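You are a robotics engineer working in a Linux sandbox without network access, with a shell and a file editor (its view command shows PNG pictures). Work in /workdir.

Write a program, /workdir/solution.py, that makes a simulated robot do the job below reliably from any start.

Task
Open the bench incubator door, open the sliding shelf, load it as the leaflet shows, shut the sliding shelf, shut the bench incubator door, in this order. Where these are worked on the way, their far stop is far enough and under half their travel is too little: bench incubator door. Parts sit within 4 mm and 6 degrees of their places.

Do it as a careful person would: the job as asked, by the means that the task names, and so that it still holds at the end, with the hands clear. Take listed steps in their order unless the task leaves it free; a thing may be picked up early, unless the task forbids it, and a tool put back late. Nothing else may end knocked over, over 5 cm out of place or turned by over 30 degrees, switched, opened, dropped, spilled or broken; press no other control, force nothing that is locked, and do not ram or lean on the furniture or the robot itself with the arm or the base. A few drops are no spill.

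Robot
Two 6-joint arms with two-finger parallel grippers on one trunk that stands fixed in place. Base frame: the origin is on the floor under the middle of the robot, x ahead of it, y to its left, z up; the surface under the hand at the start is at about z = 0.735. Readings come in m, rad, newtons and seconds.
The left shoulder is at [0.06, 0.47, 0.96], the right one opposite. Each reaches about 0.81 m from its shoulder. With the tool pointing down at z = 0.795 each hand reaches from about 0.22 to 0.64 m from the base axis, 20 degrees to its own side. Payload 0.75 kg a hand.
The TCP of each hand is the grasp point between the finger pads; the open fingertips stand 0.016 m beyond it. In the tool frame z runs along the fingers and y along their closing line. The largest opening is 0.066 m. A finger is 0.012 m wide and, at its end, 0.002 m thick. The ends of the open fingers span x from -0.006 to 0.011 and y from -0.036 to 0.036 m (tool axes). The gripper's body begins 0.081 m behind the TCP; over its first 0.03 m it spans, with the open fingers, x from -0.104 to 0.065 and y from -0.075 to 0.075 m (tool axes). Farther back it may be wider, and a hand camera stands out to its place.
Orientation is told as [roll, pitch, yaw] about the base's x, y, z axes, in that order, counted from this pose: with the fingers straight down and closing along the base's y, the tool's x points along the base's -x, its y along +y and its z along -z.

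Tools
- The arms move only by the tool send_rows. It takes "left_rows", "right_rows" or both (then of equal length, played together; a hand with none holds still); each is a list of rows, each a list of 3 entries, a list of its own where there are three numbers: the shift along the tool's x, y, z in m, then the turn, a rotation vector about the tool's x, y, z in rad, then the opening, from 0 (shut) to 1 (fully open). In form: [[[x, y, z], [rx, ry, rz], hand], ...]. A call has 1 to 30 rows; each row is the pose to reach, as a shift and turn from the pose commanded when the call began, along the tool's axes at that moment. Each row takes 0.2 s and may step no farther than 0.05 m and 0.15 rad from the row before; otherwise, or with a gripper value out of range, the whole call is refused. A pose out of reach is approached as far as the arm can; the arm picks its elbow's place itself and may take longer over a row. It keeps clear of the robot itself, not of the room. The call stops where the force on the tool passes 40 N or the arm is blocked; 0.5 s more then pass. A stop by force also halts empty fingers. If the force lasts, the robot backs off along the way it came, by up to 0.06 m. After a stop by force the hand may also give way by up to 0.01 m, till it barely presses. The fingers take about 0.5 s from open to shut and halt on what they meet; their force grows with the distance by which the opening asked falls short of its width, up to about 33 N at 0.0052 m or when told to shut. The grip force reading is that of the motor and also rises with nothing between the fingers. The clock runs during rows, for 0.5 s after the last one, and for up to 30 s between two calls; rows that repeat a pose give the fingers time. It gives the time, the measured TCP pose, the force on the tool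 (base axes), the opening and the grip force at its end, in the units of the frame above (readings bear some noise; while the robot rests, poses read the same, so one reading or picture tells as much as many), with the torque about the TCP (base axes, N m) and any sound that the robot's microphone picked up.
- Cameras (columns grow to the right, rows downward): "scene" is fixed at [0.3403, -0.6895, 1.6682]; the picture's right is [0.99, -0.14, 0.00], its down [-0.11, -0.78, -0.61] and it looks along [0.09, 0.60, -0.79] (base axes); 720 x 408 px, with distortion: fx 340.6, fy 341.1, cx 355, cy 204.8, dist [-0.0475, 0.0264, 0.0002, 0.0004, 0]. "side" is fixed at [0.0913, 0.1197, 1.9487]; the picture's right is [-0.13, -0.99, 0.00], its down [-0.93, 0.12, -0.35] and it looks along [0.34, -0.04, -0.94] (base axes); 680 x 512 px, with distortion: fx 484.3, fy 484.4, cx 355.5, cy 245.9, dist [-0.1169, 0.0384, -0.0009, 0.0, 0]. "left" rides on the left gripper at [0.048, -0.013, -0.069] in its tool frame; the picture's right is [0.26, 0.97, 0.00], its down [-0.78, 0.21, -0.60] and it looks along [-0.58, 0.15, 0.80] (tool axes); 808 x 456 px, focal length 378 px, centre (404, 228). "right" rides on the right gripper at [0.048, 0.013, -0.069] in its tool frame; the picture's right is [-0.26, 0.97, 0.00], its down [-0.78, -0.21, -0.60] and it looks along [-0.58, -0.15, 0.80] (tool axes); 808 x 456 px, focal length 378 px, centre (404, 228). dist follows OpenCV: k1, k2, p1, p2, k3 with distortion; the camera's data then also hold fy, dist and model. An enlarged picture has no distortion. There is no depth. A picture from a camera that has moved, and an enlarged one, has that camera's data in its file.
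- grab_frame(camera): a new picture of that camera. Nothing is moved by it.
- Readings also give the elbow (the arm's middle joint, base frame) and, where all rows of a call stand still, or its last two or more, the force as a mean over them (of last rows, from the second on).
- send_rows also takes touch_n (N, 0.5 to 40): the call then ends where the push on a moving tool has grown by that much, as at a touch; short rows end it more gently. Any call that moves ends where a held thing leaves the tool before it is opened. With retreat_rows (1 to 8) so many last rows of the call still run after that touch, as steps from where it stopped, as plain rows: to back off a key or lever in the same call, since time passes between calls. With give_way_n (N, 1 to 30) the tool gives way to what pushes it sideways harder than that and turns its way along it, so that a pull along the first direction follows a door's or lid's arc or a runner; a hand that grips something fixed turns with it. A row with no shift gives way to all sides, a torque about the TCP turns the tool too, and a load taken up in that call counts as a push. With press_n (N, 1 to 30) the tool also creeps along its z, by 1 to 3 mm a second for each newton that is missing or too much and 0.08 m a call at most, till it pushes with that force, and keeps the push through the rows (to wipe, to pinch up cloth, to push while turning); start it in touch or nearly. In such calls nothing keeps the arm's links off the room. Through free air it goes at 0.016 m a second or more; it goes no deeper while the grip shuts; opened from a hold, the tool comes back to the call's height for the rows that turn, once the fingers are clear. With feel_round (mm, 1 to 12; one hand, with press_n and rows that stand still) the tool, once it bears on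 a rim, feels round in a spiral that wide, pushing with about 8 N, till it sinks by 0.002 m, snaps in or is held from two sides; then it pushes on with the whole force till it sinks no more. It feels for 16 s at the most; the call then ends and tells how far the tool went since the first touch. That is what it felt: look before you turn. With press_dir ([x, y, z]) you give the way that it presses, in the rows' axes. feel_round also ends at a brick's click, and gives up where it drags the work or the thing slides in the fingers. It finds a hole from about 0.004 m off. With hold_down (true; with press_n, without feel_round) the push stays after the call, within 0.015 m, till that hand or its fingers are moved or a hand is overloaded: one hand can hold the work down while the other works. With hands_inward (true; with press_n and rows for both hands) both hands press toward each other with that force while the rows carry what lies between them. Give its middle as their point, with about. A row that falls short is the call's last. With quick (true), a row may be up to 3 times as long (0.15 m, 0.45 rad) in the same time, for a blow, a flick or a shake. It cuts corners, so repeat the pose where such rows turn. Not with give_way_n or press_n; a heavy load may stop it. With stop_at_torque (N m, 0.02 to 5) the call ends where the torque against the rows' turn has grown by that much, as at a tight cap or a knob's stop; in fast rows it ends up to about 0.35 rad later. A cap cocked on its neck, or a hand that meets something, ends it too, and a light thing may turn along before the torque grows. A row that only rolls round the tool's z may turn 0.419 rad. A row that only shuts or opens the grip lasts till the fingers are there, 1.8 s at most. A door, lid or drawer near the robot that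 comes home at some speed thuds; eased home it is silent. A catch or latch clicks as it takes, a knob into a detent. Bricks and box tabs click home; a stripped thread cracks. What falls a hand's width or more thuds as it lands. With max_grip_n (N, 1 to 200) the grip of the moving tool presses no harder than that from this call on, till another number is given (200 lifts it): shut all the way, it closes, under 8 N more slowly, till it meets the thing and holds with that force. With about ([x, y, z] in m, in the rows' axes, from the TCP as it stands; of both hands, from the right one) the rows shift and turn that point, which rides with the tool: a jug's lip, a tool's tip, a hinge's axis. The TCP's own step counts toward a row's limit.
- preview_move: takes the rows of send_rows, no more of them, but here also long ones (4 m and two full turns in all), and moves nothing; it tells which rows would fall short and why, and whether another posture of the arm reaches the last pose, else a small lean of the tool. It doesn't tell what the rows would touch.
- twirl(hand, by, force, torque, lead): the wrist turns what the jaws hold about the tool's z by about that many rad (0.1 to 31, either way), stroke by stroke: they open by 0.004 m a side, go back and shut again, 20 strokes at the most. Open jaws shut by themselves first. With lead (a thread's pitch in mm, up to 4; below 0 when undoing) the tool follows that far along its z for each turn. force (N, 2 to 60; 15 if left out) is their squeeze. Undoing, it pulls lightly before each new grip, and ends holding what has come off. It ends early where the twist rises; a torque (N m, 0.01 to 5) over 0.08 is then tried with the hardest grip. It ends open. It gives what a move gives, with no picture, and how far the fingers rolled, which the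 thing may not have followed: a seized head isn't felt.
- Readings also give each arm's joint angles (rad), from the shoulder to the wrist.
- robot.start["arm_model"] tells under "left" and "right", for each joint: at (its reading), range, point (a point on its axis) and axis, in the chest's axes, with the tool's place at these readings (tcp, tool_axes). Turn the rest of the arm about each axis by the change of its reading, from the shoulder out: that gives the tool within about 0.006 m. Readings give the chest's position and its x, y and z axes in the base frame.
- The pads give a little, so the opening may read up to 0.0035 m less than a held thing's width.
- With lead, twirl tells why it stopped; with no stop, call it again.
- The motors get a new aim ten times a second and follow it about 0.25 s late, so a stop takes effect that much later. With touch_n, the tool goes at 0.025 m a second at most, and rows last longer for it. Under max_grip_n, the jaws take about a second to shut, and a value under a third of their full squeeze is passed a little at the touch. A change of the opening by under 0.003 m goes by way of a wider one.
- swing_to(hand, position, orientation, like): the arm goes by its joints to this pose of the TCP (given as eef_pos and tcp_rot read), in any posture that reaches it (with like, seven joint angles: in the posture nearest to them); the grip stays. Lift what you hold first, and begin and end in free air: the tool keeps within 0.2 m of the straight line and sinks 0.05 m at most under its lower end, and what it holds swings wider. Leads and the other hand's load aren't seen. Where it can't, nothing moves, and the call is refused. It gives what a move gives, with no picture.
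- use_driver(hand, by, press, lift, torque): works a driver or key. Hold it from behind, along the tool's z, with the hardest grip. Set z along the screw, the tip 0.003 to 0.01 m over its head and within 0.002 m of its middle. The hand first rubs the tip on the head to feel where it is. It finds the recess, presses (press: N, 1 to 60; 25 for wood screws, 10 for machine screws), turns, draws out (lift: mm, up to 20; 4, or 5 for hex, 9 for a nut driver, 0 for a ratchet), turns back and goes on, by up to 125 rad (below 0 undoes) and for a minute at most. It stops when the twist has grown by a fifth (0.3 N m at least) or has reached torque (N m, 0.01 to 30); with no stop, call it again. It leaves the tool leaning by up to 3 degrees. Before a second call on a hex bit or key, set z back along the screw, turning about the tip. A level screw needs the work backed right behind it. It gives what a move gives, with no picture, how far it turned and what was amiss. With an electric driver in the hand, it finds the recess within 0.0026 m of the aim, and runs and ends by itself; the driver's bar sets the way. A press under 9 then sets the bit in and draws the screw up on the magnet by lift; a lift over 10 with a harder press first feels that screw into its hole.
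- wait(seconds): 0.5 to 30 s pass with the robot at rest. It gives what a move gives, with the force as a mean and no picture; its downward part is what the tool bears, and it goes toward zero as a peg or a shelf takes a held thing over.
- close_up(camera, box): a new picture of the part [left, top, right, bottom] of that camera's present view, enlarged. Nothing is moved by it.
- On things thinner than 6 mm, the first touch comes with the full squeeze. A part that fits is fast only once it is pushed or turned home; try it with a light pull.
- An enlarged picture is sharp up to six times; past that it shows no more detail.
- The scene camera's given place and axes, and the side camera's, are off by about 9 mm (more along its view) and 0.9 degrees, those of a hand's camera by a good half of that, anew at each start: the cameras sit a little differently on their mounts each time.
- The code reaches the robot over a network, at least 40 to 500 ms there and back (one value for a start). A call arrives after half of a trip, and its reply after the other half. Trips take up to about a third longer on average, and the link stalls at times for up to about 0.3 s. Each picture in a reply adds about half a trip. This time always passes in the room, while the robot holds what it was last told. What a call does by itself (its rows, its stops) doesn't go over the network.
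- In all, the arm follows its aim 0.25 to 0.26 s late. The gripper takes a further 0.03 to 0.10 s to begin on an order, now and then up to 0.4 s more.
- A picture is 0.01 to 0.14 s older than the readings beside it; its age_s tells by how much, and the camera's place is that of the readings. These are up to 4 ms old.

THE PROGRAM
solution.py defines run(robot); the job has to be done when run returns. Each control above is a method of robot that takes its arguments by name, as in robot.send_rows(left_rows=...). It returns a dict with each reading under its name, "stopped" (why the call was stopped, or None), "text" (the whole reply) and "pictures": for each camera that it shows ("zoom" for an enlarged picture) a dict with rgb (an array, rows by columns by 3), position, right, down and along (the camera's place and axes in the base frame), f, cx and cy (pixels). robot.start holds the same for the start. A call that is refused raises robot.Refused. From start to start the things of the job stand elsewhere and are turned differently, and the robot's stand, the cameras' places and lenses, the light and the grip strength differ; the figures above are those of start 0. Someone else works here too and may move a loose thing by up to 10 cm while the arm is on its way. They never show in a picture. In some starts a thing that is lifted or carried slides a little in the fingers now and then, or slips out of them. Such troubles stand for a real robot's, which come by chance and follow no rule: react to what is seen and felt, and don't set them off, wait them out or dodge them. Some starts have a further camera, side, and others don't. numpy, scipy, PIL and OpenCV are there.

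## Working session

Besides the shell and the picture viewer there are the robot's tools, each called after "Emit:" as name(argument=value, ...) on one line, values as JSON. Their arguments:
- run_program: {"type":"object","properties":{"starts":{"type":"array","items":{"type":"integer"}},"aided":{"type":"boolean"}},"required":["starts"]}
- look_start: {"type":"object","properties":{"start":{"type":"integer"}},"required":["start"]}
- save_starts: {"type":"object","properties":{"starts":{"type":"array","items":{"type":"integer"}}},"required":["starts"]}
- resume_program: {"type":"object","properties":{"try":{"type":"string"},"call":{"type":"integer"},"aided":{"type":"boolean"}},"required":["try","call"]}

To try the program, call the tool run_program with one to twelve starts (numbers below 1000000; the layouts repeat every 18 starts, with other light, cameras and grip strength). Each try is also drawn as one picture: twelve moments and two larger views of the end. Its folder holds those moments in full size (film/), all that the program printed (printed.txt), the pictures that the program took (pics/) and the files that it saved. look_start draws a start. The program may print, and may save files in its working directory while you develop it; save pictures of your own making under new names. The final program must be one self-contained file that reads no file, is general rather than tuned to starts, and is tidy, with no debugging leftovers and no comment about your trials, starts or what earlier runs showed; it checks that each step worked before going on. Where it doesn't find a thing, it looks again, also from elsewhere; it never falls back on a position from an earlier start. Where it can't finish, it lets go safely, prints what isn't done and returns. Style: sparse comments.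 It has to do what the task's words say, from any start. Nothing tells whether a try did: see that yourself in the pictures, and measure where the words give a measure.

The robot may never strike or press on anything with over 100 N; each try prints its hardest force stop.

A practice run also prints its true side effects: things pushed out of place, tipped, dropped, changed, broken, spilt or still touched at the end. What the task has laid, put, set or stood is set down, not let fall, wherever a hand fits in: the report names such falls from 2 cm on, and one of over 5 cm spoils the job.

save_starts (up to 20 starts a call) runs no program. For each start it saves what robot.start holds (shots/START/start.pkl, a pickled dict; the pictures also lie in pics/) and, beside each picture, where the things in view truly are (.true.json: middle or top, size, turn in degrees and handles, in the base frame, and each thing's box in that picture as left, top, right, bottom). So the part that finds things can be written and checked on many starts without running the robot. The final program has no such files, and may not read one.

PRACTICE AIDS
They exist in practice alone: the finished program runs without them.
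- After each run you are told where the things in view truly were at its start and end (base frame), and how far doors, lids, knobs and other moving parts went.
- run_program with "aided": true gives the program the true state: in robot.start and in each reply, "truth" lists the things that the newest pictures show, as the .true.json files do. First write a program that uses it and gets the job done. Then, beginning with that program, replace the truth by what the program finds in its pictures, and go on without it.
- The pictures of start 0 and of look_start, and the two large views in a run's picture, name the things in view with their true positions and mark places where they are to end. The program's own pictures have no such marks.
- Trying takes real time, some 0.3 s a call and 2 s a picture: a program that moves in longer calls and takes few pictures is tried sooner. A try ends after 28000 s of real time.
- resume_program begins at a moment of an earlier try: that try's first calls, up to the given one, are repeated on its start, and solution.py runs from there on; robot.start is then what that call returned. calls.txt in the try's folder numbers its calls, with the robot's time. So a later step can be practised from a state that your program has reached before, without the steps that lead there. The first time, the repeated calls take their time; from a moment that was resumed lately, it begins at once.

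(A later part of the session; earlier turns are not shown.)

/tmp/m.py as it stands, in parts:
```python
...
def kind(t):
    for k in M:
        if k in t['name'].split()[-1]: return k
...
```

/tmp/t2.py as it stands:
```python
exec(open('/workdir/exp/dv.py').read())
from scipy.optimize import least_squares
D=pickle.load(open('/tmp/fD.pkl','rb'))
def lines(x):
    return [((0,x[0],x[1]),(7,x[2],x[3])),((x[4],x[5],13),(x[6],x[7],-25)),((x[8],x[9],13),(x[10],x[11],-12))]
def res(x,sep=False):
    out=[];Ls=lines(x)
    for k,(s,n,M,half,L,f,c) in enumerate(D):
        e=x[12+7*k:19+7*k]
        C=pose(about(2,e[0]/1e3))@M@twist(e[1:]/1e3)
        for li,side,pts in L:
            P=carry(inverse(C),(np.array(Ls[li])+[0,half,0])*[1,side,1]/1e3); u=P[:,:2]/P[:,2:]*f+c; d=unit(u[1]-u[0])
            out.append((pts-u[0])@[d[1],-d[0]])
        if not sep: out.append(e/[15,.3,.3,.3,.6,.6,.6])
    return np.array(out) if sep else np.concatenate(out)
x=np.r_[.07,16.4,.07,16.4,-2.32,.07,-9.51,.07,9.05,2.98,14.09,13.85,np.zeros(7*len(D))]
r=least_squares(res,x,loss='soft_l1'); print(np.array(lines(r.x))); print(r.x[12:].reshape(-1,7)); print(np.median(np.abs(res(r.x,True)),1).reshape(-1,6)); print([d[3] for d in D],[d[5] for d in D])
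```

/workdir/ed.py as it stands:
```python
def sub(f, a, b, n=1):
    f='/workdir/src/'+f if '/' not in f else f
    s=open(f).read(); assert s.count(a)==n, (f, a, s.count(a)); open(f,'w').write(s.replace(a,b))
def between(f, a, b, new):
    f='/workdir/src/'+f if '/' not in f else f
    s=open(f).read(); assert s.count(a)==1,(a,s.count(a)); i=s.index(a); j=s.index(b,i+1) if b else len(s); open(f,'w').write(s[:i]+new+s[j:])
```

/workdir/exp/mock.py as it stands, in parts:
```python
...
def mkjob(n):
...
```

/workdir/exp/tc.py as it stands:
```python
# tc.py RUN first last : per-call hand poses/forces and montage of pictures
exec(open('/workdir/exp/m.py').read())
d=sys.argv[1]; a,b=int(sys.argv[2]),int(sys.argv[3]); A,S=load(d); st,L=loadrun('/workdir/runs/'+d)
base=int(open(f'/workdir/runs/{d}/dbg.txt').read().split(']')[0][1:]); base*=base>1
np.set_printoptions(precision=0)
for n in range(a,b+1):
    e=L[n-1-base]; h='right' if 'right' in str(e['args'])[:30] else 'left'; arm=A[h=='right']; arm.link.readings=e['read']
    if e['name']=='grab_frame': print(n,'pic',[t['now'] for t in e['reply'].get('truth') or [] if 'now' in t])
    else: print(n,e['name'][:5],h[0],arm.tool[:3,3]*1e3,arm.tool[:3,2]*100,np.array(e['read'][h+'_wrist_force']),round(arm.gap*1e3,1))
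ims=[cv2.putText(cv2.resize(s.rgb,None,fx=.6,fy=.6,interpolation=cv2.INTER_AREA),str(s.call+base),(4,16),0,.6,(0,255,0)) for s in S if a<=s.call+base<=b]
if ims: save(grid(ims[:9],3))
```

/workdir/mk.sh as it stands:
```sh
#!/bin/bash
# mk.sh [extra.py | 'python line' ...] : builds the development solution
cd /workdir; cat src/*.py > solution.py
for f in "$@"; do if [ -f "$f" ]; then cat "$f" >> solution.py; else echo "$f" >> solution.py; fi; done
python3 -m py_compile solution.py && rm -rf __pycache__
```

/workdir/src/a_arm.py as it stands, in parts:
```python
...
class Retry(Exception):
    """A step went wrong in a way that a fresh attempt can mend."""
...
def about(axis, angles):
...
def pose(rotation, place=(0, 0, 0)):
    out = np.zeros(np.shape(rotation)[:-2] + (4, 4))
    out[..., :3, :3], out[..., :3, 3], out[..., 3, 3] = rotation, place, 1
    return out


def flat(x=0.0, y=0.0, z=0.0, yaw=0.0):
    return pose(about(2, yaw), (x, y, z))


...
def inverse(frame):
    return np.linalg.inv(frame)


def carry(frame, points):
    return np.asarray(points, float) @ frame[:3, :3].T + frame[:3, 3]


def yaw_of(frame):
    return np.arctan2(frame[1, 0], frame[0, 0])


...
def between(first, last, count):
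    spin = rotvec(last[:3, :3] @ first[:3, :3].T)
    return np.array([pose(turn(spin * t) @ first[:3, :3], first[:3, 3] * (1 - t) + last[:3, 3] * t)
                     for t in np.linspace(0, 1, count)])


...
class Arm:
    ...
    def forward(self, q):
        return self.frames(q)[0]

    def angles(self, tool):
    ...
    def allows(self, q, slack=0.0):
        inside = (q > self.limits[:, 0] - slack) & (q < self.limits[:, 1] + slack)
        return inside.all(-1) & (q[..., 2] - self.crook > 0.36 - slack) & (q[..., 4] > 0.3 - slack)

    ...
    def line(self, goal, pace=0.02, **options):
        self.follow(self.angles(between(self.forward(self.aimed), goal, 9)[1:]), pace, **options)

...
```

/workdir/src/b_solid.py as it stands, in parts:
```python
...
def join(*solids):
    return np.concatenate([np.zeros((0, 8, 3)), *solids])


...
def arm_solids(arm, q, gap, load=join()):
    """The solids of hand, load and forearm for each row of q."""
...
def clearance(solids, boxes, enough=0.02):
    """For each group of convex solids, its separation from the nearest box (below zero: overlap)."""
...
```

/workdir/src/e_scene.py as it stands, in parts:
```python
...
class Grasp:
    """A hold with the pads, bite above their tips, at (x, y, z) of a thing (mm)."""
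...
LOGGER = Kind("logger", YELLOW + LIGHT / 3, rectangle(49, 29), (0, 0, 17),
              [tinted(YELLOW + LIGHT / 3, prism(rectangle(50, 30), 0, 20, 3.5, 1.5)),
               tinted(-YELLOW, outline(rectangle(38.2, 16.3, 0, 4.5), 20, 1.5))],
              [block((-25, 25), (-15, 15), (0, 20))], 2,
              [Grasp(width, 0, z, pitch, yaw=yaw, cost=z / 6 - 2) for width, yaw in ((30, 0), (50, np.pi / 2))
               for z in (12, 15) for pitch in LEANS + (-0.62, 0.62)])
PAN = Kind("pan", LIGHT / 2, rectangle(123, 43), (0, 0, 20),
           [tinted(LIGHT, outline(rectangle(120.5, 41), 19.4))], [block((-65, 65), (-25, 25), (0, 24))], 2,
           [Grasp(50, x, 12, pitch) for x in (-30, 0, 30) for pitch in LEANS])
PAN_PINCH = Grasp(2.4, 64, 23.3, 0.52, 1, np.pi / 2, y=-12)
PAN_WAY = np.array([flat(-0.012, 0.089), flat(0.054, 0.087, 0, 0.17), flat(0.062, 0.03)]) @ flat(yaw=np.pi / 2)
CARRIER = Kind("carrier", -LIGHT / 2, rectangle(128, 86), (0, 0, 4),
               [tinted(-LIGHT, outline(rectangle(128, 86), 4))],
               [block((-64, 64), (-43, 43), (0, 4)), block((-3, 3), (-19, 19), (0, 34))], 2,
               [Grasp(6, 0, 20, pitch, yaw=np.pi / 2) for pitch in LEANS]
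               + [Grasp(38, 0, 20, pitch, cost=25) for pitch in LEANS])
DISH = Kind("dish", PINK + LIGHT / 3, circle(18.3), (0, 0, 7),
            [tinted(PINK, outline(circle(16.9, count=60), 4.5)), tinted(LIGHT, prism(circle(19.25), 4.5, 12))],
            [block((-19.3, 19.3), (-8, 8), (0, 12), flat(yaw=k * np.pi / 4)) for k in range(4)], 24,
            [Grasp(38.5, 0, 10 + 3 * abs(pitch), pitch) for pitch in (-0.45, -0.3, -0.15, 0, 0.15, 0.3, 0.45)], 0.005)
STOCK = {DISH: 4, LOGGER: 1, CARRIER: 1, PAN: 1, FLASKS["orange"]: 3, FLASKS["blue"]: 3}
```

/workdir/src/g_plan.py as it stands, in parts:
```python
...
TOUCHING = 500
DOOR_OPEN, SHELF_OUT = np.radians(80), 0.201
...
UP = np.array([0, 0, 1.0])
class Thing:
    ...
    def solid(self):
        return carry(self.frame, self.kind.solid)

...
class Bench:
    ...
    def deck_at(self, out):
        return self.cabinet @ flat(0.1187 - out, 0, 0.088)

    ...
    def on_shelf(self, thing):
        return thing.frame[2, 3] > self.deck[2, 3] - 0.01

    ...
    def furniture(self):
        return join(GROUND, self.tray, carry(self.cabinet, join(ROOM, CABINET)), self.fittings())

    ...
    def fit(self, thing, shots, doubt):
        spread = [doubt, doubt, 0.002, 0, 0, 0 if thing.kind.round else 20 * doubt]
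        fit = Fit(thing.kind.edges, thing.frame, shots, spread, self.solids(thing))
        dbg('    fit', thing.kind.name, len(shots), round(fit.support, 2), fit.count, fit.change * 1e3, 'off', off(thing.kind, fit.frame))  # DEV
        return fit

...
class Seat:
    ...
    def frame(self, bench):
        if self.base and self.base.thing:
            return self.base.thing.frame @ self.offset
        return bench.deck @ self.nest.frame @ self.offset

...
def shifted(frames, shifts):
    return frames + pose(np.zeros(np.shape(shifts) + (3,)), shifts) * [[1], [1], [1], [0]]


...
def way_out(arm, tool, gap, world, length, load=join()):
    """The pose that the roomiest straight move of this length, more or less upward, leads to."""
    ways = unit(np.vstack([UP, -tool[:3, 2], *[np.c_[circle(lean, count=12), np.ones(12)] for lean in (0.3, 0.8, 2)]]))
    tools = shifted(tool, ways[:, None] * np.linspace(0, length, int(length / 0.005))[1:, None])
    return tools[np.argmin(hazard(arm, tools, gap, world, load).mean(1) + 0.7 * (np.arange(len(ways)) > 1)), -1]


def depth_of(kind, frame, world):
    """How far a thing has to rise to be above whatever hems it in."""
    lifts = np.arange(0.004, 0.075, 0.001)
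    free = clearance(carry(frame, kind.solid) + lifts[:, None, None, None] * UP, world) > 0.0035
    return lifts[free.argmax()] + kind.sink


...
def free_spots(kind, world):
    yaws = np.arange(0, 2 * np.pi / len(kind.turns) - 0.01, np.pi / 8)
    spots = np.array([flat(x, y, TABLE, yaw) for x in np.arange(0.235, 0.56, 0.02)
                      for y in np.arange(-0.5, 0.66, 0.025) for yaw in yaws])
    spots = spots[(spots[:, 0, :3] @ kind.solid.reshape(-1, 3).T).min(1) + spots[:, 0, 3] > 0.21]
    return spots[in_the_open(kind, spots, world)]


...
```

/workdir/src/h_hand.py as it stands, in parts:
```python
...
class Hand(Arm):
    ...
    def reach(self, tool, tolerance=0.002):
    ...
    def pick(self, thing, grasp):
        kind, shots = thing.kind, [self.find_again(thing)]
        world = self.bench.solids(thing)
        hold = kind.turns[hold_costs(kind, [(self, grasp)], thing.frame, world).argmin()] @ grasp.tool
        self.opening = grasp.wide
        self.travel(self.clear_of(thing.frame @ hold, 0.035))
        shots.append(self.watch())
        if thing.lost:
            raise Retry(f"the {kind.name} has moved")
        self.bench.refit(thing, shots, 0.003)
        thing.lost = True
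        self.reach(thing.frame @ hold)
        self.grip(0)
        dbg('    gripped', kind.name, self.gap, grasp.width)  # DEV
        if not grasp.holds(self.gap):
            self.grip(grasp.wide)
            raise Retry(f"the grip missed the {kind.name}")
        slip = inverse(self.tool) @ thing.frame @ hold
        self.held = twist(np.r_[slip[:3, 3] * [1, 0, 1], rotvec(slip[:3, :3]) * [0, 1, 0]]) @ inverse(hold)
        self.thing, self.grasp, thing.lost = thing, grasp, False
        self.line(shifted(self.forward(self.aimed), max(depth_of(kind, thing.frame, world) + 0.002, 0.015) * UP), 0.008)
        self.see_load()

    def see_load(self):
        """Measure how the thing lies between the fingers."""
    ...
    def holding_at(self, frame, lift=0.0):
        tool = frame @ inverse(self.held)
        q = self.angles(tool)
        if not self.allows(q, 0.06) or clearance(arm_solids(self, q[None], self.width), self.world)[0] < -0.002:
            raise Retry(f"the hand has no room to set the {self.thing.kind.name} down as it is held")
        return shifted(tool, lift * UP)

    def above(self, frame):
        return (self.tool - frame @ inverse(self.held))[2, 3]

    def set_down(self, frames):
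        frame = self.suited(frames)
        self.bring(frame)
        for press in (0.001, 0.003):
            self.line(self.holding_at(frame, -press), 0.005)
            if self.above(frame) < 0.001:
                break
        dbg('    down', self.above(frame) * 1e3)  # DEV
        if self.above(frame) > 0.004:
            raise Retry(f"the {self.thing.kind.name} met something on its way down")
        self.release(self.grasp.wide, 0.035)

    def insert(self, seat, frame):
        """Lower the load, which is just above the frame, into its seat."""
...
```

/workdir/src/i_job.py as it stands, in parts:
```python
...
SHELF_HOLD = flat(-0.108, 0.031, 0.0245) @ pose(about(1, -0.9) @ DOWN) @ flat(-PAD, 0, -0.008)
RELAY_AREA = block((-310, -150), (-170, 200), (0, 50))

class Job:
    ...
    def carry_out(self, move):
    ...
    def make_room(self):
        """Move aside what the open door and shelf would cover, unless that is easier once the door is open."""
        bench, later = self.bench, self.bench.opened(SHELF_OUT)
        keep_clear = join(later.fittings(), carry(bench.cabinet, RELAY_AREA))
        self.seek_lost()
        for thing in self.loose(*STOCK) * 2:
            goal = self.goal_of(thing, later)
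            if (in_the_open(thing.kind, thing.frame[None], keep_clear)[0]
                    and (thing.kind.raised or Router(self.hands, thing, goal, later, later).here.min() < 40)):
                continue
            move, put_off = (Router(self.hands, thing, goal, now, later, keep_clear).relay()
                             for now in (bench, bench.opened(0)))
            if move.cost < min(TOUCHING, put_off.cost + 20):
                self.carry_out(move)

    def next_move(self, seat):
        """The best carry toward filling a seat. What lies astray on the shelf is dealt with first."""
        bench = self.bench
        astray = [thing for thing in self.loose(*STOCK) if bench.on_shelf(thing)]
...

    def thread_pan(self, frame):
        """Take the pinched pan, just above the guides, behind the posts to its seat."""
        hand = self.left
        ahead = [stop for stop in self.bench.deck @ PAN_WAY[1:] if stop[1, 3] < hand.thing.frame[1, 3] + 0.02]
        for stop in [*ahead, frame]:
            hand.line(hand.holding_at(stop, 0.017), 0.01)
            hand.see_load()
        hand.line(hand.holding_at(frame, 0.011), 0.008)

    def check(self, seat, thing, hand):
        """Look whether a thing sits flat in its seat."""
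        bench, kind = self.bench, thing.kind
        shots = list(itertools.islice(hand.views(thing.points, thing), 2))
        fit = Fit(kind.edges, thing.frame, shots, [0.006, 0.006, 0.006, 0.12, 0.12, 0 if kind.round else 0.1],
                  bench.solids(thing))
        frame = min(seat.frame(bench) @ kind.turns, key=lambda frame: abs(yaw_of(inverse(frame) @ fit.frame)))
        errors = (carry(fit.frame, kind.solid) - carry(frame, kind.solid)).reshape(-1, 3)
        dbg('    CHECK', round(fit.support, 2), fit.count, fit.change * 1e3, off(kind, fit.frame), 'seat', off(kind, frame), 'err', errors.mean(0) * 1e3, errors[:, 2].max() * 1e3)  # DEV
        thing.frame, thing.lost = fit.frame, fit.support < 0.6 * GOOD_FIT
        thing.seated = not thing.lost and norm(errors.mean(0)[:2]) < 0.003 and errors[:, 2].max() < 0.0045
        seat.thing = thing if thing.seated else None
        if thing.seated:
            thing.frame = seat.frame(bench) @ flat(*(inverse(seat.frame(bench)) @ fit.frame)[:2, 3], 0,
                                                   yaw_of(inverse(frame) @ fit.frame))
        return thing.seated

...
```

```bash
cd /workdir; cat exp/m.py; cat exp/t2.py; cat src/d_calib.py
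```

```text
exec(open('/workdir/exp/dv.py').read())
LYING = pose(about(1, -np.pi / 2), (0, 0, 0.015))
RINGS = [(x, y) for x in (42.3, -42.3) for y in (-22, 22)]
M=dict(
flask=np.concatenate([prism(rectangle(72,50),0,26), outline(rectangle(26,40,15.5),26.2,2), moved(LYING,prism(circle(10.7),43,59,lid=True,step=2))]),
pan=np.concatenate([prism(rectangle(130,50),0,24,lid=True), outline(rectangle(120,40),21)]),
logger=prism(rectangle(50,30),0,20,2,step=2),
carrier=np.concatenate([prism(rectangle(128,86),0,4),prism(rectangle(6,38),4,34,lid=True)]),
dish=np.concatenate([prism(circle(19.5),0,12,lid=True), outline(circle(16.5),4)]))
def kind(t):
    for k in M:
        if k in t['name'].split()[-1]: return k
def tframe(t):
    k=kind(t); F=flat(*t['centre'][:2],t['foot_top_z'][0],np.radians(t['yaw']))
    if k=='flask': F=F@flat(yaw=np.pi/2)@flat(0.0115)
    if k=='carrier': F=F@flat(yaw=np.pi/2)
    return F
def truths(S):
    T={}
    for s in S:
        for t in s.truth or []:
            if kind(t): T[(t['name'],tuple(t['centre']))]=t
    return sorted(T.values(),key=kind)
exec(open('/workdir/exp/mock.py').read().split("if __name__")[0])
import traceback
_l=Roadmap.legs
def L(s):
    try: return _l(s)
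    except Retry:
        print([f.name for f in traceback.extract_stack()][-6:])
        for q in s.ends:
            T=s.arm.forward(q); print(q,T[:3,3],T[:3,2],T[:3,0],s.arm.allows(q))
            Q=s.arm.angles(shifted(T,np.arange(0,.25,.03)[:,None]*UP)); print('  up',s.room(Q)*1e3,s.arm.allows(Q,.06)*1)
            st=s.stops(300,.06); st=st[s.free(st,.008)]; ok=[s.free(s.leg(q,x),.008).all() for x in st]; jump=[np.abs(np.diff(s.leg(q,x),axis=0)).max()>.25 for x in st]; print('  free',len(st),'conn',sum(ok),'jumps',sum(jump))
        raise
Roadmap.legs=L
whole(int(sys.argv[1]))


# ---------------------------------------------------------------- calibration

FINGER_EDGES = (((0, 0, 15.55), (7, 0.1, 15.8)), ((-2.3, 0.17, 13), (-15.7, 3.8, -25)),
                ((9.02, 2.6, 13), (14.01, 13.63, -12)))
FAULTS = [0.02, 0.015, 0.015, 0.05, 0.05, 0.05, 0.008, 0.008, 0.008, 0.012, 0.012, 0.012]


def features(shot):
    grey = cv2.cvtColor(shot.rgb, cv2.COLOR_RGB2GRAY)
    dark = cv2.morphologyEx((grey < 60).astype(np.uint8), cv2.MORPH_OPEN, np.ones((15, 15)))
    sift = cv2.SIFT_create(700, contrastThreshold=0.02, enable_precise_upscale=True)
    keys, codes = sift.detectAndCompute(grey, 1 - cv2.dilate(dark, np.ones((19, 19))))
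    small = [i for i, key in enumerate(keys) if key.size < 14]
    if len(small) < 2:
        return np.zeros((2, 3)), np.zeros((2, 128))
    return shot.rays(np.array([keys[i].pt for i in small])), unit(np.sqrt(codes[small]))


def matches(shots):
    """Pairs of rays that look at the same spot: both pictures' numbers, then both rays."""
    found, rows = [features(shot) for shot in shots], []
    for i, j in itertools.combinations(range(len(shots)), 2):
        likeness = found[i][1] @ found[j][1].T
        a, b = np.arange(len(likeness)), likeness.argmax(1)
        top, mutual = likeness[a, b], likeness.argmax(0)[b] == a
        likeness[a, b] = 0
        sure = mutual & (1 - top < 0.6 * (1 - likeness.max(1)))
        rows.append(np.c_[np.tile([i, j], (sure.sum(), 1)), found[i][0][sure], found[j][0][b[sure]]])
    rows = np.concatenate(rows)
    return rows[:, 0].astype(int), rows[:, 1].astype(int), rows[:, 2:5], rows[:, 5:]


def finger_fit(arm, shots):
    """How the fingers, the only sharp thing in the mean of an arm's pictures, lie before its camera."""
    mean = copy.copy(shots[0])
    mean.rgb = (sum(shot.rgb.astype(np.float32) for shot in shots) / len(shots)).astype(np.uint8)
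    half = 500 * np.mean([shot.gap for shot in shots])
    mean.free = np.pad(np.ones_like(mean.free)[8:-8, 8:-8], 8)
    edges = np.concatenate([edge(*((np.array(line) + [0, half, 0]) * [1, side, 1]), (0, 0, -1), (0, 0, -1), False, 0, 1)
                            for line in FINGER_EDGES for side in (1, -1)])
    return Fit(edges, mean.tool, [mean], [0.003, 0.003, 0.005, 0.003, 0.003, 0.01], basis=mean.camera)


class Calibration:
    """Finds joint offsets and camera mounts that make matched rays meet."""

    def __init__(self, arms, shots):
        self.arms, self.shots = arms, shots
        self.pairs = matches(shots)
        self.values = np.zeros(24 + 6 * len(shots))
        self.firmness = np.diag(np.r_[FAULTS * 2, np.tile([1.5e-4] * 3 + [5e-4] * 3, len(shots))] ** -2.0)
        self.pull = np.zeros(len(self.values))
        for arm in arms:
            mounts = np.mean([shot.given_mount for shot in self.of(arm)], 0)
            arm.given_mount = pose(Rotation.from_matrix(mounts[:3, :3]).as_matrix(), mounts[:3, 3])
        self.apply()
        self.solve((30, 20, 20, 12, 8, 5, 3, 2, 2, 1.5, 1, 1))
        for number, arm in enumerate(arms):
            fit, part = finger_fit(arm, self.of(arm)), slice(12 * number + 6, 12 * number + 12)
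            dbg('fingers', arm.name, round(fit.support, 2), fit.change * 1e3)  # DEV
            if fit.support > 0.6:
                soften = np.linalg.inv(np.eye(6) + fit.firmness @ np.diag([1.5e-4] * 3 + [1e-3] * 3) ** 2)
                self.firmness[part, part] += soften @ fit.firmness
                self.pull[part] = soften @ (fit.firmness @ (self.values[part] - fit.change) - fit.pull)
        self.solve((1.5, 1, 0.7, 0.7, 0.5, 0.5))

    def of(self, arm):
        return [shot for shot in self.shots if shot.arm is arm]

    def apply(self):
        for arm, faults in zip(self.arms, self.values[:24].reshape(2, 12)):
            arm.offsets, arm.mount = faults[:6].copy(), arm.given_mount @ twist(faults[6:])
        for shot in self.shots:
            shot.locate()

    def cameras(self, loose):
        """Each picture's camera pose, and how these follow from the unknowns."""
        count = len(self.shots)
        cameras, effect = np.zeros((count, 4, 4)), np.c_[np.zeros((6 * count, 24)), np.eye(6 * count) * loose]
        for k, (shot, own) in enumerate(zip(self.shots, self.values[24:].reshape(-1, 6))):
            _, points, axes = shot.arm.frames(shot.read + shot.arm.offsets)
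            first = 12 * self.arms.index(shot.arm)
            effect[6 * k:6 * k + 6, first:first + 12] = np.c_[np.c_[np.cross(axes, shot.eye - points), axes].T,
                                                              np.kron(np.eye(2), shot.camera[:3, :3])]
            cameras[k] = pose(turn(own[3:]) @ shot.camera[:3, :3], shot.eye + own[:3])
        return cameras, effect

    def solve(self, widths):
        i, j, first, second = self.pairs
        count, six = len(self.shots), np.arange(6)
        for width in widths:
            cameras, effect = self.cameras(width < 1.9)
            a = np.einsum("nij,nj->ni", cameras[i, :3, :3], first)
            b = np.einsum("nij,nj->ni", cameras[j, :3, :3], second)
            base, plane = cameras[j, :3, 3] - cameras[i, :3, 3], np.cross(a, b)
            turn_a, turn_b = np.cross(a, np.cross(b, base)), np.cross(b, np.cross(base, a))
            pixel = np.hypot(norm(turn_a), norm(turn_b)) / self.shots[0].focal + 1e-9
            misses = (plane * base).sum(1) / pixel
            ahead = (np.cross(base, b) * plane).sum(1) > 0.12 * norm(plane) ** 2
            weights = ahead / (1 + (misses / width) ** 2) ** 2
            weights /= (1 + np.bincount(i * count + j, weights)[i * count + j] / 30) * max(width, 0.6) ** 2
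            slopes = sparse.csr_matrix(((np.c_[-plane, turn_a, plane, turn_b] / pixel[:, None]).ravel(),
                                        np.c_[6 * i[:, None] + six, 6 * j[:, None] + six].ravel(),
                                        12 * np.arange(len(i) + 1)), (len(i), 6 * count))
            firmness = effect.T @ (slopes.T @ slopes.multiply(weights[:, None])).toarray() @ effect + self.firmness
            self.values += np.linalg.solve(firmness, self.pull - self.firmness @ self.values
                                           - effect.T @ (slopes.T @ (weights * misses)))
            self.apply()
        self.doubt = np.sqrt(np.diag(np.linalg.inv(firmness))[:24])

    def level(self, landmarks, blockers):
        """Solve again, knowing at which height each landmark (edges, frame, height) stands."""
        effects = self.cameras(False)[1].reshape(len(self.shots), 6, -1)
        for edges, frame, height in landmarks:
            total = drift = 0
            for shot, effect in zip(self.shots, effects):
                profiles, slopes = trace(moved(frame, edges), [shot], flat(*shot.eye), 5, blockers)
                firmness = slopes.T[:3] * nearest_peaks(profiles, np.zeros(len(slopes)), 1.2)[1] @ slopes
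                total, drift = total + firmness[:, :3], drift + firmness @ effect
            rise = np.linalg.solve(total, drift)[2]
            self.firmness += np.outer(rise, rise) / 0.0004 ** 2
            self.pull += rise * (rise @ self.values + height - frame[2, 3]) / 0.0004 ** 2
        self.solve((1, 0.7, 0.5, 0.5))
```

```bash
cd /workdir; OMP_NUM_THREADS=1 python3 exp/tc.py 019_start4 272 296
```

```text
272 send_ l [393. 141. 980.] [   0.    0. -100.] [ 1. -0.  1.] 64.3
273 pic [79.8, 0.1983]
274 send_ l [430. 205. 893.] [ 50.   0. -87.] [ 12. -13.  -3.] 16.0
275 pic [79.8, 0.1983]
276 send_ l [431. 203. 861.] [ 50.  -1. -86.] [ 2. -2.  9.] 15.9
277 send_ l [432. 203. 861.] [ 51.  -1. -86.] [ 1. -0. 12.] 15.8
278 send_ l [432. 203. 860.] [ 51.  -1. -86.] [-5.  6. 12.] 15.8
279 send_ l [432. 202. 861.] [ 51.  -1. -86.] [-5.  7. 12.] 2.0
280 send_ l [431. 202. 865.] [ 49.   0. -87.] [  1.   1. -12.] 1.9
281 pic [79.8, 0.1977]
282 send_ l [482. 199. 869.] [ 50.   6. -86.] [-16.  11.  -1.] 2.7
283 pic [79.8, 0.1534]
284 send_ l [499. 194. 861.] [ 50.   7. -86.] [ 1. -2.  0.] 2.5
285 swing l [499. 194. 861.] [ 50.   6. -86.] [-6.  6. -3.] 2.5
286 send_ l [499. 194. 861.] [ 50.   6. -86.] [-4.  4. -3.] 2.5
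287 send_ l [491. 198. 885.] [ 50.   7. -87.] [ 15. -11.  -8.] 2.5
288 pic [79.8, 0.1386]
289 send_ l [481. 197. 902.] [ 50.   7. -86.] [ 15. -12.  -6.] 2.5
290 send_ l [482. 198. 931.] [ 50.   6. -86.] [ -1.  -1. -12.] 2.5
291 send_ l [479. 184. 950.] [ 50.  -5. -86.] [ 15. -15.  -3.] 2.5
292 send_ l [ 473.  178. 1028.] [ 50.  -5. -86.] [  2.  -0. -12.] 2.5
293 send_ l [ 314.  556. 1020.] [ -5.  51. -86.] [14. -1. -1.] 2.5
294 send_ l [310. 585. 801.] [-15.  49. -86.] [ 5. -2.  4.] 2.5
295 pic [79.7, 0.1386]
296 send_ l [309. 584. 776.] [-15.  48. -86.] [ 2. -2.  7.] 2.5
```

View /workdir/v/a.png

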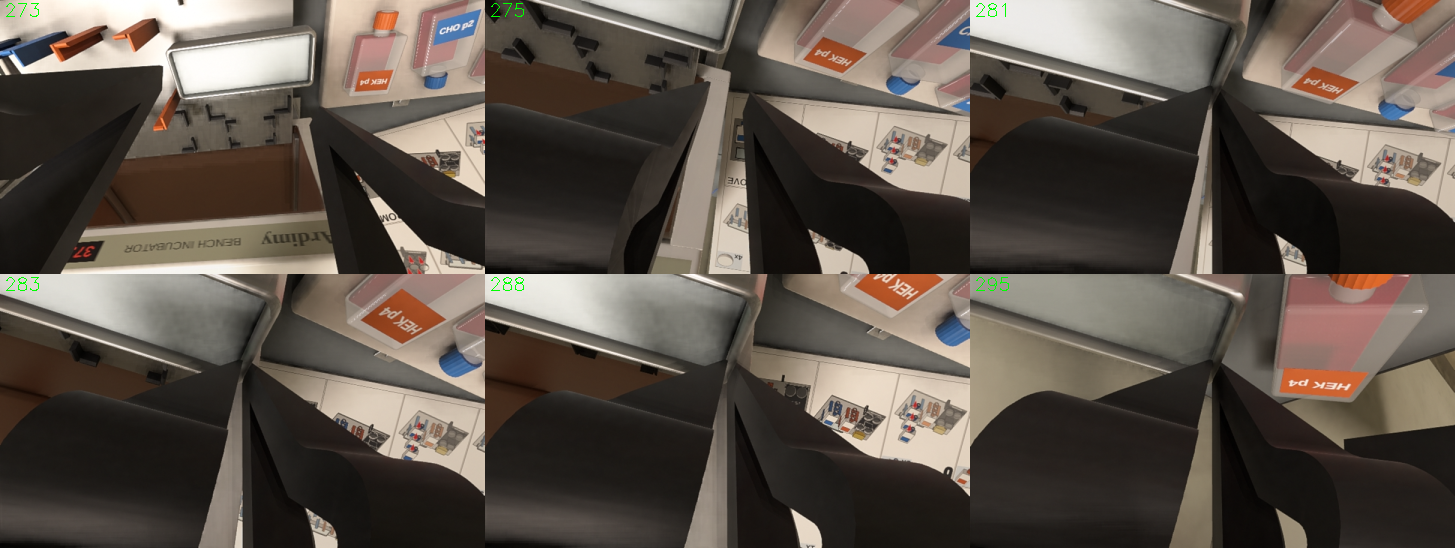

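```bash
cd /workdir
cat > exp/pw.py <<'E'
exec(open('/workdir/exp/mock.py').read().split("if __name__")[0])
np.set_printoptions(precision=0,linewidth=220)
for n in (4,2):
  J=mkjob(n); b=J.bench; b.angle=DOOR_OPEN; b.deck=b.deck_at(.1985); h=J.left; W=b.furniture()
  seat=J.seats[0].frame(b)
  stops=[*(b.deck@PAN_WAY),seat]
  path=np.concatenate([between(a,c,5)[1:] for a,c in itertools.pairwise(stops)])
  piv=flat(.064,-.012,.0233)
  for droop in (0,3,6):
    for comp in (0,1):
      if droop==0 and comp==0: continue
      D=piv@pose(about(1,-np.radians(droop)))@inverse(piv)   # far end down
      held=inverse(shifted(PAN_PINCH.tool,.003*UP))@D
      F=path if comp else path@D
      low=(PAN.solid.reshape(-1,3)@F[0,2,:3]+F[0,2,3]).min()-b.deck[2,3]
      F=shifted(F,(.014-low)*UP)
      q=h.angles(F@inverse(held)); S=arm_solids(h,q,.0024)
      per=clearance(S.reshape(-1,1,8,3),W,.03).reshape(S.shape[:2])
      print(n,droop,comp,'hand',per.min(1)*1e3,per.argmin(1),'pan',clearance(np.array([carry(f,PAN.solid) for f in F]),W)*1e3, h.allows(q).all())
      F=seat if comp else seat@D
      for l in (0,.01):
        S=arm_solids(h,h.angles(shifted(F,l*UP)@inverse(held))[None],.0024); per=clearance(S.reshape(-1,1,8,3),W,.03); print('     seat',l,per*1e3)
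E
OMP_NUM_THREADS=1 python3 exp/pw.py
```

```text
4 0 1 hand [30. 27. 25. 18. 14. 19. 19. 16. 15. 15. 14. 14.] [0 0 6 2 0 0 2 0 0 0 0 0] pan [7. 5. 4. 6. 6. 6. 6. 6. 6. 6. 6. 6.] True
     seat 0 [ 7.  8.  7.  8. 26. 22.  6. 16. 30. 30. 30. 30.]
     seat 0.01 [14. 17. 14. 17. 26. 22. 16. 24. 30. 30. 30. 30.]
4 3 0 hand [30. 30. 30. 18. 14. 19. 18. 14. 14. 13. 13. 12.] [0 0 0 2 0 0 2 0 0 0 0 0] pan [ 7.  5.  4.  6.  6.  7.  7.  8.  9. 10.  8.  6.] True
     seat 0 [ 7.  8.  7.  8. 26. 22.  6. 16. 30. 30. 30. 30.]
     seat 0.01 [14. 17. 14. 17. 26. 22. 16. 24. 30. 30. 30. 30.]
4 3 1 hand [30. 28. 26. 18. 14. 18. 19. 16. 15. 14. 14. 13.] [0 2 6 2 0 0 6 2 2 2 2 2] pan [7. 5. 4. 6. 6. 6. 6. 6. 6. 6. 6. 6.] True
     seat 0 [ 6.  7.  7.  8. 26. 22.  5. 16. 30. 30. 30. 30.]
     seat 0.01 [14. 17. 14. 16. 26. 22. 15. 24. 30. 30. 30. 30.]
4 6 0 hand [30. 30. 30. 18. 14. 19. 17. 13. 12. 12. 11. 11.] [0 0 0 2 0 0 2 0 2 2 2 0] pan [ 8.  6.  4.  6.  6.  7.  8. 10. 12. 14. 10.  6.] True
     seat 0 [ 7.  8.  7.  8. 26. 22.  6. 16. 30. 30. 30. 30.]
     seat 0.01 [14. 17. 14. 17. 26. 22. 16. 24. 30. 30. 30. 30.]
4 6 1 hand [30. 29. 27. 18. 14. 17. 17. 15. 15. 14. 14. 13.] [0 2 6 2 0 0 6 2 2 2 2 2] pan [7. 5. 4. 6. 6. 6. 6. 6. 6. 6. 6. 6.] True
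     seat 0 [ 6.  7.  7.  7. 26. 22.  3. 16. 30. 30. 30. 30.]
     seat 0.01 [14. 17. 14. 15. 26. 22. 13. 24. 30. 30. 30. 30.]
2 0 1 hand [30. 27. 25. 18. 14. 19. 19. 16. 15. 15. 14. 14.] [0 0 6 2 0 0 2 0 0 0 0 2] pan [7. 5. 4. 6. 6. 6. 6. 6. 6. 6. 6. 6.] True
     seat 0 [ 7.  8.  7.  8. 26. 22.  6. 16. 30. 30. 30. 30.]
     seat 0.01 [14. 17. 14. 17. 26. 22. 16. 24. 30. 30. 30. 30.]
2 3 0 hand [30. 30. 30. 18. 14. 19. 18. 14. 14. 13. 13. 12.] [0 0 0 2 0 0 2 0 2 0 0 0] pan [ 7.  5.  4.  6.  6.  7.  7.  8.  9. 10.  8.  6.] True
     seat 0 [ 7.  8.  7.  8. 26. 22.  6. 16. 30. 30. 30. 30.]
     seat 0.01 [14. 17. 14. 17. 26. 22. 16. 24. 30. 30. 30. 30.]
2 3 1 hand [30. 28. 26. 18. 14. 18. 19. 16. 15. 14. 14. 13.] [0 2 6 2 0 0 6 2 2 2 2 2] pan [7. 5. 4. 6. 6. 6. 6. 6. 6. 6. 6. 6.] True
     seat 0 [ 6.  7.  7.  8. 26. 22.  5. 16. 30. 30. 30. 30.]
     seat 0.01 [14. 17. 14. 16. 26. 22. 15. 24. 30. 30. 30. 30.]
2 6 0 hand [30. 30. 30. 18. 14. 19. 17. 13. 12. 12. 11. 11.] [0 0 0 2 0 0 2 0 0 2 0 0] pan [ 8.  6.  4.  6.  6.  7.  8. 10. 12. 14. 10.  6.] True
     seat 0 [ 7.  8.  7.  8. 26. 22.  6. 16. 30. 30. 30. 30.]
     seat 0.01 [14. 17. 14. 17. 26. 22. 16. 24. 30. 30. 30. 30.]
2 6 1 hand [30. 29. 27. 18. 14. 17. 17. 15. 15. 14. 14. 13.] [0 2 6 2 0 0 6 2 2 2 2 2] pan [7. 5. 4. 6. 6. 6. 6. 6. 6. 6. 6. 6.] True
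     seat 0 [ 6.  7.  7.  7. 26. 22.  3. 16. 30. 30. 30. 30.]
     seat 0.01 [14. 17. 14. 15. 26. 22. 13. 24. 30. 30. 30. 30.]
```

```bash
cd /workdir; cat > exp/pw2.py <<'E'
exec(open('/workdir/exp/mock.py').read().split("if __name__")[0])
np.set_printoptions(precision=0,linewidth=220)
J=mkjob(4); b=J.bench; b.angle=DOOR_OPEN; b.deck=b.deck_at(.1985); h=J.left; W=b.furniture()
seat=J.seats[0].frame(b); piv=flat(.064,-.012,.0233)
D=piv@pose(about(1,-np.radians(4)))@inverse(piv); held=inverse(shifted(PAN_PINCH.tool,.003*UP))@D
Wp=W[(W[:,:,2].max(1)>b.deck[2,3]+.01)]
def ev(p,show=False):
    way=np.array([flat(-.012,p[6]),flat(*p[:2],0,p[2]*5),flat(*p[3:5],0,p[5]*5)])@flat(yaw=np.pi/2)
    stops=[*(b.deck@way),seat]
    F=shifted(np.concatenate([between(a,c,7) for a,c in itertools.pairwise(stops)]),.018*UP)
    a=clearance(arm_solids(h,h.angles(F@inverse(held)),.0024),W,.03); c=clearance(np.array([carry(f,PAN.solid) for f in F]),Wp,.03)
    if show: print(p*1e3,'\n',a*1e3,'\n',c*1e3)
    return -np.log(np.exp(-np.r_[a,c]/.001).sum())
p=np.array([.054,.087,.034,.062,.03,0,.089]); f=ev(p,1); R=np.random.default_rng(0)
for i in range(1500):
    q=p+R.normal(size=7)*R.choice([.005,.001])*[1,1,1,1,1,1,0]; g=ev(q)
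    if g>f: p,f=q,g
ev(p,1)
E
OMP_NUM_THREADS=1 python3 exp/pw2.py
```

```text
[54. 87. 34. 62. 30.  0. 89.] 
 [30. 30. 30. 30. 30. 27. 18. 18. 15. 15. 18. 20. 17. 14. 14. 14. 14. 13. 13. 13. 12.] 
 [ 8.  8.  7.  5.  4.  8. 10. 10.  9. 11. 16. 16. 16. 17. 17. 17. 18. 18. 19. 19. 19.]
[  8. 156.  78.  68.  78. 101.  89.] 
 [30. 30. 30. 30. 30. 30. 30. 30. 30. 30. 30. 30. 29. 19. 19. 20. 22. 21. 18. 15. 12.] 
 [ 8. 19. 29. 30. 30. 30. 30. 30. 30. 29. 25. 22. 20. 18. 18. 23. 25. 19. 16. 16. 19.]
```

```bash
cd /workdir; sed -i 's/; g=ev(q)/; q[1]=min(q[1],.1); g=ev(q)/' exp/pw2.py; OMP_NUM_THREADS=1 python3 exp/pw2.py
```

```text
[54. 87. 34. 62. 30.  0. 89.] 
 [30. 30. 30. 30. 30. 27. 18. 18. 15. 15. 18. 20. 17. 14. 14. 14. 14. 13. 13. 13. 12.] 
 [ 8.  8.  7.  5.  4.  8. 10. 10.  9. 11. 16. 16. 16. 17. 17. 17. 18. 18. 19. 19. 19.]
[ 29. 100.  59.  71.  60.  79.  89.] 
 [30. 30. 30. 30. 30. 30. 30. 30. 30. 30. 30. 27. 24. 17. 17. 18. 19. 17. 16. 14. 12.] 
 [ 8. 10. 12. 12. 12. 13. 14. 14. 14. 19. 25. 22. 19. 16. 16. 30. 24. 19. 17. 17. 19.]
```

```bash
cd /workdir; cat > /tmp/e.py <<'E'
import sys; sys.path.insert(0,'/workdir')
from ed import *
sub('e_scene.py','flat(0.054, 0.087, 0, 0.17), flat(0.062, 0.03)])','flat(0.029, 0.1, 0, 0.3), flat(0.07, 0.06, 0, 0.38)])')
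sub('e_scene.py','Grasp(2.4, 64, 23.3, 0.52','Grasp(2.4, 64, 24.2, 0.52')
sub('h_hand.py','''        self.line(shifted(self.forward(self.aimed), max(depth_of(kind, thing.frame, world) + 0.002, 0.015) * UP), 0.008)
''','''        self.trim, self.aimed = np.zeros(6), self.q
        self.line(shifted(self.tool, max(depth_of(kind, thing.frame, world) + 0.002, 0.017) * UP), 0.008)
''')
sub('h_hand.py','''        tool = frame @ inverse(self.held)
        q = self.angles(tool)''','''        tool = shifted(frame @ inverse(self.held), lift * UP)
        q = self.angles(tool)''')
sub('h_hand.py','''        return shifted(tool, lift * UP)
''','''        return tool
''')
sub('h_hand.py','''        if self.above(frame) > 0.004:
            raise Retry(f"the {self.thing.kind.name} met''','''        if self.above(frame) > 0.011:
            raise Retry(f"the {self.thing.kind.name} met''')
between('i_job.py','    def thread_pan','    def check','''    def thread_pan(self, frame):
        """Take the pinched pan, just above the guides, behind the posts to its seat."""
        hand, deck = self.left, self.bench.deck
        start = flat(*hand.thing.frame[:2, 3], deck[2, 3], yaw_of(hand.thing.frame))
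        for stop in [start, *[stop for stop in deck @ PAN_WAY[1:] if stop[1, 3] < start[1, 3] + 0.03], frame]:
            for _ in range(3):
                hand.reach(hand.holding_at(stop, 0.019), 0.003)
                hand.see_load()
                if carry(hand.tool, hand.load)[..., 2].min() > deck[2, 3] + 0.014:
                    break
            else:
                raise Retry("the pan hangs too low")
        hand.line(hand.holding_at(frame, 0.011), 0.008)

''')
sub('g_plan.py','''        spread = [doubt, doubt, 0.002, 0, 0, 0 if thing.kind.round else 20 * doubt]
''','''        tilt = 12 * doubt * self.on_shelf(thing)
        spread = [doubt, doubt, 0.002 + tilt / 25, tilt, tilt, 0 if thing.kind.round else 20 * doubt]
''')
sub('g_plan.py','''for x in np.arange(0.235, 0.56, 0.02)
''','''for x in np.r_[0.235:0.3:0.01, 0.315:0.56:0.02]
''')
sub('i_job.py','(-170, 200), (0, 50))','(-170, 200), (0, 16))')
sub('e_scene.py','STOCK = {DISH: 4, LOGGER: 1, CARRIER: 1, PAN: 1,','STOCK = {PAN: 1, CARRIER: 1, LOGGER: 1, DISH: 4,')
sub('i_job.py','''                self.carry_out(move)

    def next_move''','''                self.carry_out(move)
            elif put_off.cost < TOUCHING:
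                keep_clear = join(keep_clear, carry(put_off.spot, thing.kind.solid))

    def next_move''')
E
python3 /tmp/e.py; ./mk.sh; export OMP_NUM_THREADS=1; (timeout 560 python3 exp/mock.py 0 1 2 3 4 5 6 7 8 > /tmp/m1 2>&1 &  timeout 560 python3 exp/mock.py 9 10 11 12 13 14 15 16 17 > /tmp/m2 2>&1; wait); cat /tmp/m1 /tmp/m2 | cut -c1-200
```

```text
0 ok {'rows': 5755, 'pics': 136, 'moves': 21, 'worst': np.float64(127.54060550826523), 'margin': 0.015} 62
1 ok {'rows': 5908, 'pics': 136, 'moves': 21, 'worst': np.float64(126.67798152928339), 'margin': 0.015} 78
2 no free way for the left arm {'rows': 4706, 'pics': 116, 'moves': 19, 'worst': np.float64(201.07664080630337), 'margin': 0.015} 56
3 ok {'rows': 6319, 'pics': 144, 'moves': 23, 'worst': np.float64(192.36433274157503), 'margin': 0.015} 62
4 ok {'rows': 5965, 'pics': 140, 'moves': 22, 'worst': np.float64(128.6357539245554), 'margin': 0.011} 57
5 ok {'rows': 5747, 'pics': 130, 'moves': 20, 'worst': np.float64(202.32369932689187), 'margin': 0.015} 45
6 ok {'rows': 6086, 'pics': 140, 'moves': 22, 'worst': np.float64(192.04820721163935), 'margin': 0.015} 66
7 ok {'rows': 6188, 'pics': 140, 'moves': 22, 'worst': np.float64(204.63947084148592), 'margin': 0.015} 79
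9 ok {'rows': 5751, 'pics': 136, 'moves': 21, 'worst': np.float64(136.87583328259092), 'margin': 0.015} 66
10 no free way for the left arm {'rows': 5129, 'pics': 120, 'moves': 20, 'worst': np.float64(136.13788976867292), 'margin': 0.02} 66
11 ok {'rows': 6180, 'pics': 144, 'moves': 23, 'worst': np.float64(193.7610055384736), 'margin': 0.011} 80
12 no free way for the left arm {'rows': 4554, 'pics': 112, 'moves': 18, 'worst': np.float64(200.86583440107012), 'margin': 0.015} 41
13 ok {'rows': 6023, 'pics': 140, 'moves': 22, 'worst': np.float64(210.28122070962175), 'margin': 0.015} 49
14 ok {'rows': 5938, 'pics': 134, 'moves': 21, 'worst': np.float64(213.94345153917996), 'margin': 0.015} 47
15 ok {'rows': 5349, 'pics': 122, 'moves': 18, 'worst': np.float64(203.86680478761767), 'margin': 0.015} 53
16 ok {'rows': 5713, 'pics': 131, 'moves': 20, 'worst': np.float64(212.14049627266718), 'margin': 0.008} 68
17 ok {'rows': 5981, 'pics': 140, 'moves': 22, 'worst': np.float64(126.1886800347983), 'margin': 0.015} 76
```

```bash
cd /workdir; export OMP_NUM_THREADS=1; (for n in 2 10 12 8; do V=1 python3 exp/t2.py $n; done > /tmp/m1 2>&1 &) ; ./mk.sh 'LAST_STEP=10'
```

```text
(no output)
```

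Emit:
resume_program(try="019_start4", call=202, aided=true)

```text
start 4: the program ran to its end; ended at 1125 s after 322 calls; force stops 1, the hardest at 40 N; side effects: bi door is still touched; picture: runs/020_start4/film.png
truly, at the start (base frame, m): bench incubator door middle [0.498, 0.061, 0.871], turned to 0.0 degrees (shut 0.0, open 150.0); sliding shelf middle [0.628, 0.047, 0.824], slid to 0.0 (shut 0.0, open 0.235); orange-capped flask middle [0.328, 0.451, 0.772], turned -90.0 degrees; blue-capped flask middle [0.324, 0.371, 0.772], turned -94.0 degrees; orange-capped flask middle [0.324, 0.285, 0.772], turned -88.0 degrees; blue-capped flask middle [0.452, 0.455, 0.772], turned -92.0 degrees; blue-capped flask middle [0.45, 0.372, 0.772], turned 99.0 degrees; orange-capped flask middle [0.449, 0.295, 0.772], turned -93.0 degrees; dish carrier middle [0.505, -0.228, 0.752], turned 42.0 degrees; small culture dish middle [0.352, -0.025, 0.741], turned -68.0 degrees; small culture dish middle [0.411, -0.348, 0.741], turned -27.0 degrees; small culture dish middle [0.288, -0.282, 0.741], turned -40.0 degrees; small culture dish middle [0.486, -0.395, 0.741], turned 15.0 degrees; wick pan middle [0.383, 0.086, 0.747], turned -58.0 degrees; temperature logger middle [0.329, -0.396, 0.745], turned -68.0 degrees
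truly, at the end (base frame, m): bench incubator door middle [0.326, -0.096, 0.871], turned to 79.8 degrees (shut 0.0, open 150.0); sliding shelf middle [0.43, 0.047, 0.824], slid to 0.1979 (shut 0.0, open 0.235); deck of the sliding shelf top [0.434, 0.05, 0.823], turned -90.0 degrees; orange-capped flask middle [0.328, 0.451, 0.772], turned -90.0 degrees; blue-capped flask middle [0.324, 0.371, 0.772], turned -94.0 degrees; orange-capped flask middle [0.257, 0.566, 0.748], turned 45.0 degrees; blue-capped flask middle [0.452, 0.455, 0.772], turned -92.0 degrees; blue-capped flask middle [0.45, 0.372, 0.772], turned 99.0 degrees; orange-capped flask middle [0.449, 0.295, 0.772], turned -93.0 degrees; dish carrier middle [0.505, -0.228, 0.752], turned 42.0 degrees; small culture dish middle [0.412, 0.552, 0.741], turned 127.0 degrees; small culture dish middle [0.411, -0.348, 0.741], turned -27.0 degrees; small culture dish middle [0.288, -0.282, 0.741], turned -40.0 degrees; small culture dish middle [0.486, -0.395, 0.741], turned 15.0 degrees; wick pan middle [0.494, -0.002, 0.835], turned -90.0 degrees; temperature logger middle [0.505, 0.14, 0.833], turned 90.0 degrees
truly, parts that move: bench incubator door turns from 0 (shut) to 150 (open) degrees: 0 at the start, 0 to 80 on the way, 79.8 at the end; sliding shelf slides from 0 (shut) to 235 (open) mm: 0 at the start, 0 to 201.4 on the way, 197.9 at the end; light switch rocker turns from -7 (shut) to 7 (open) degrees: 7 at the start, 7 to 7 on the way, 7 at the end
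Stopped while loading a carrier: something is in the way of the right hand. Not done: loading a carrier, loading a dish, loading a dish
```

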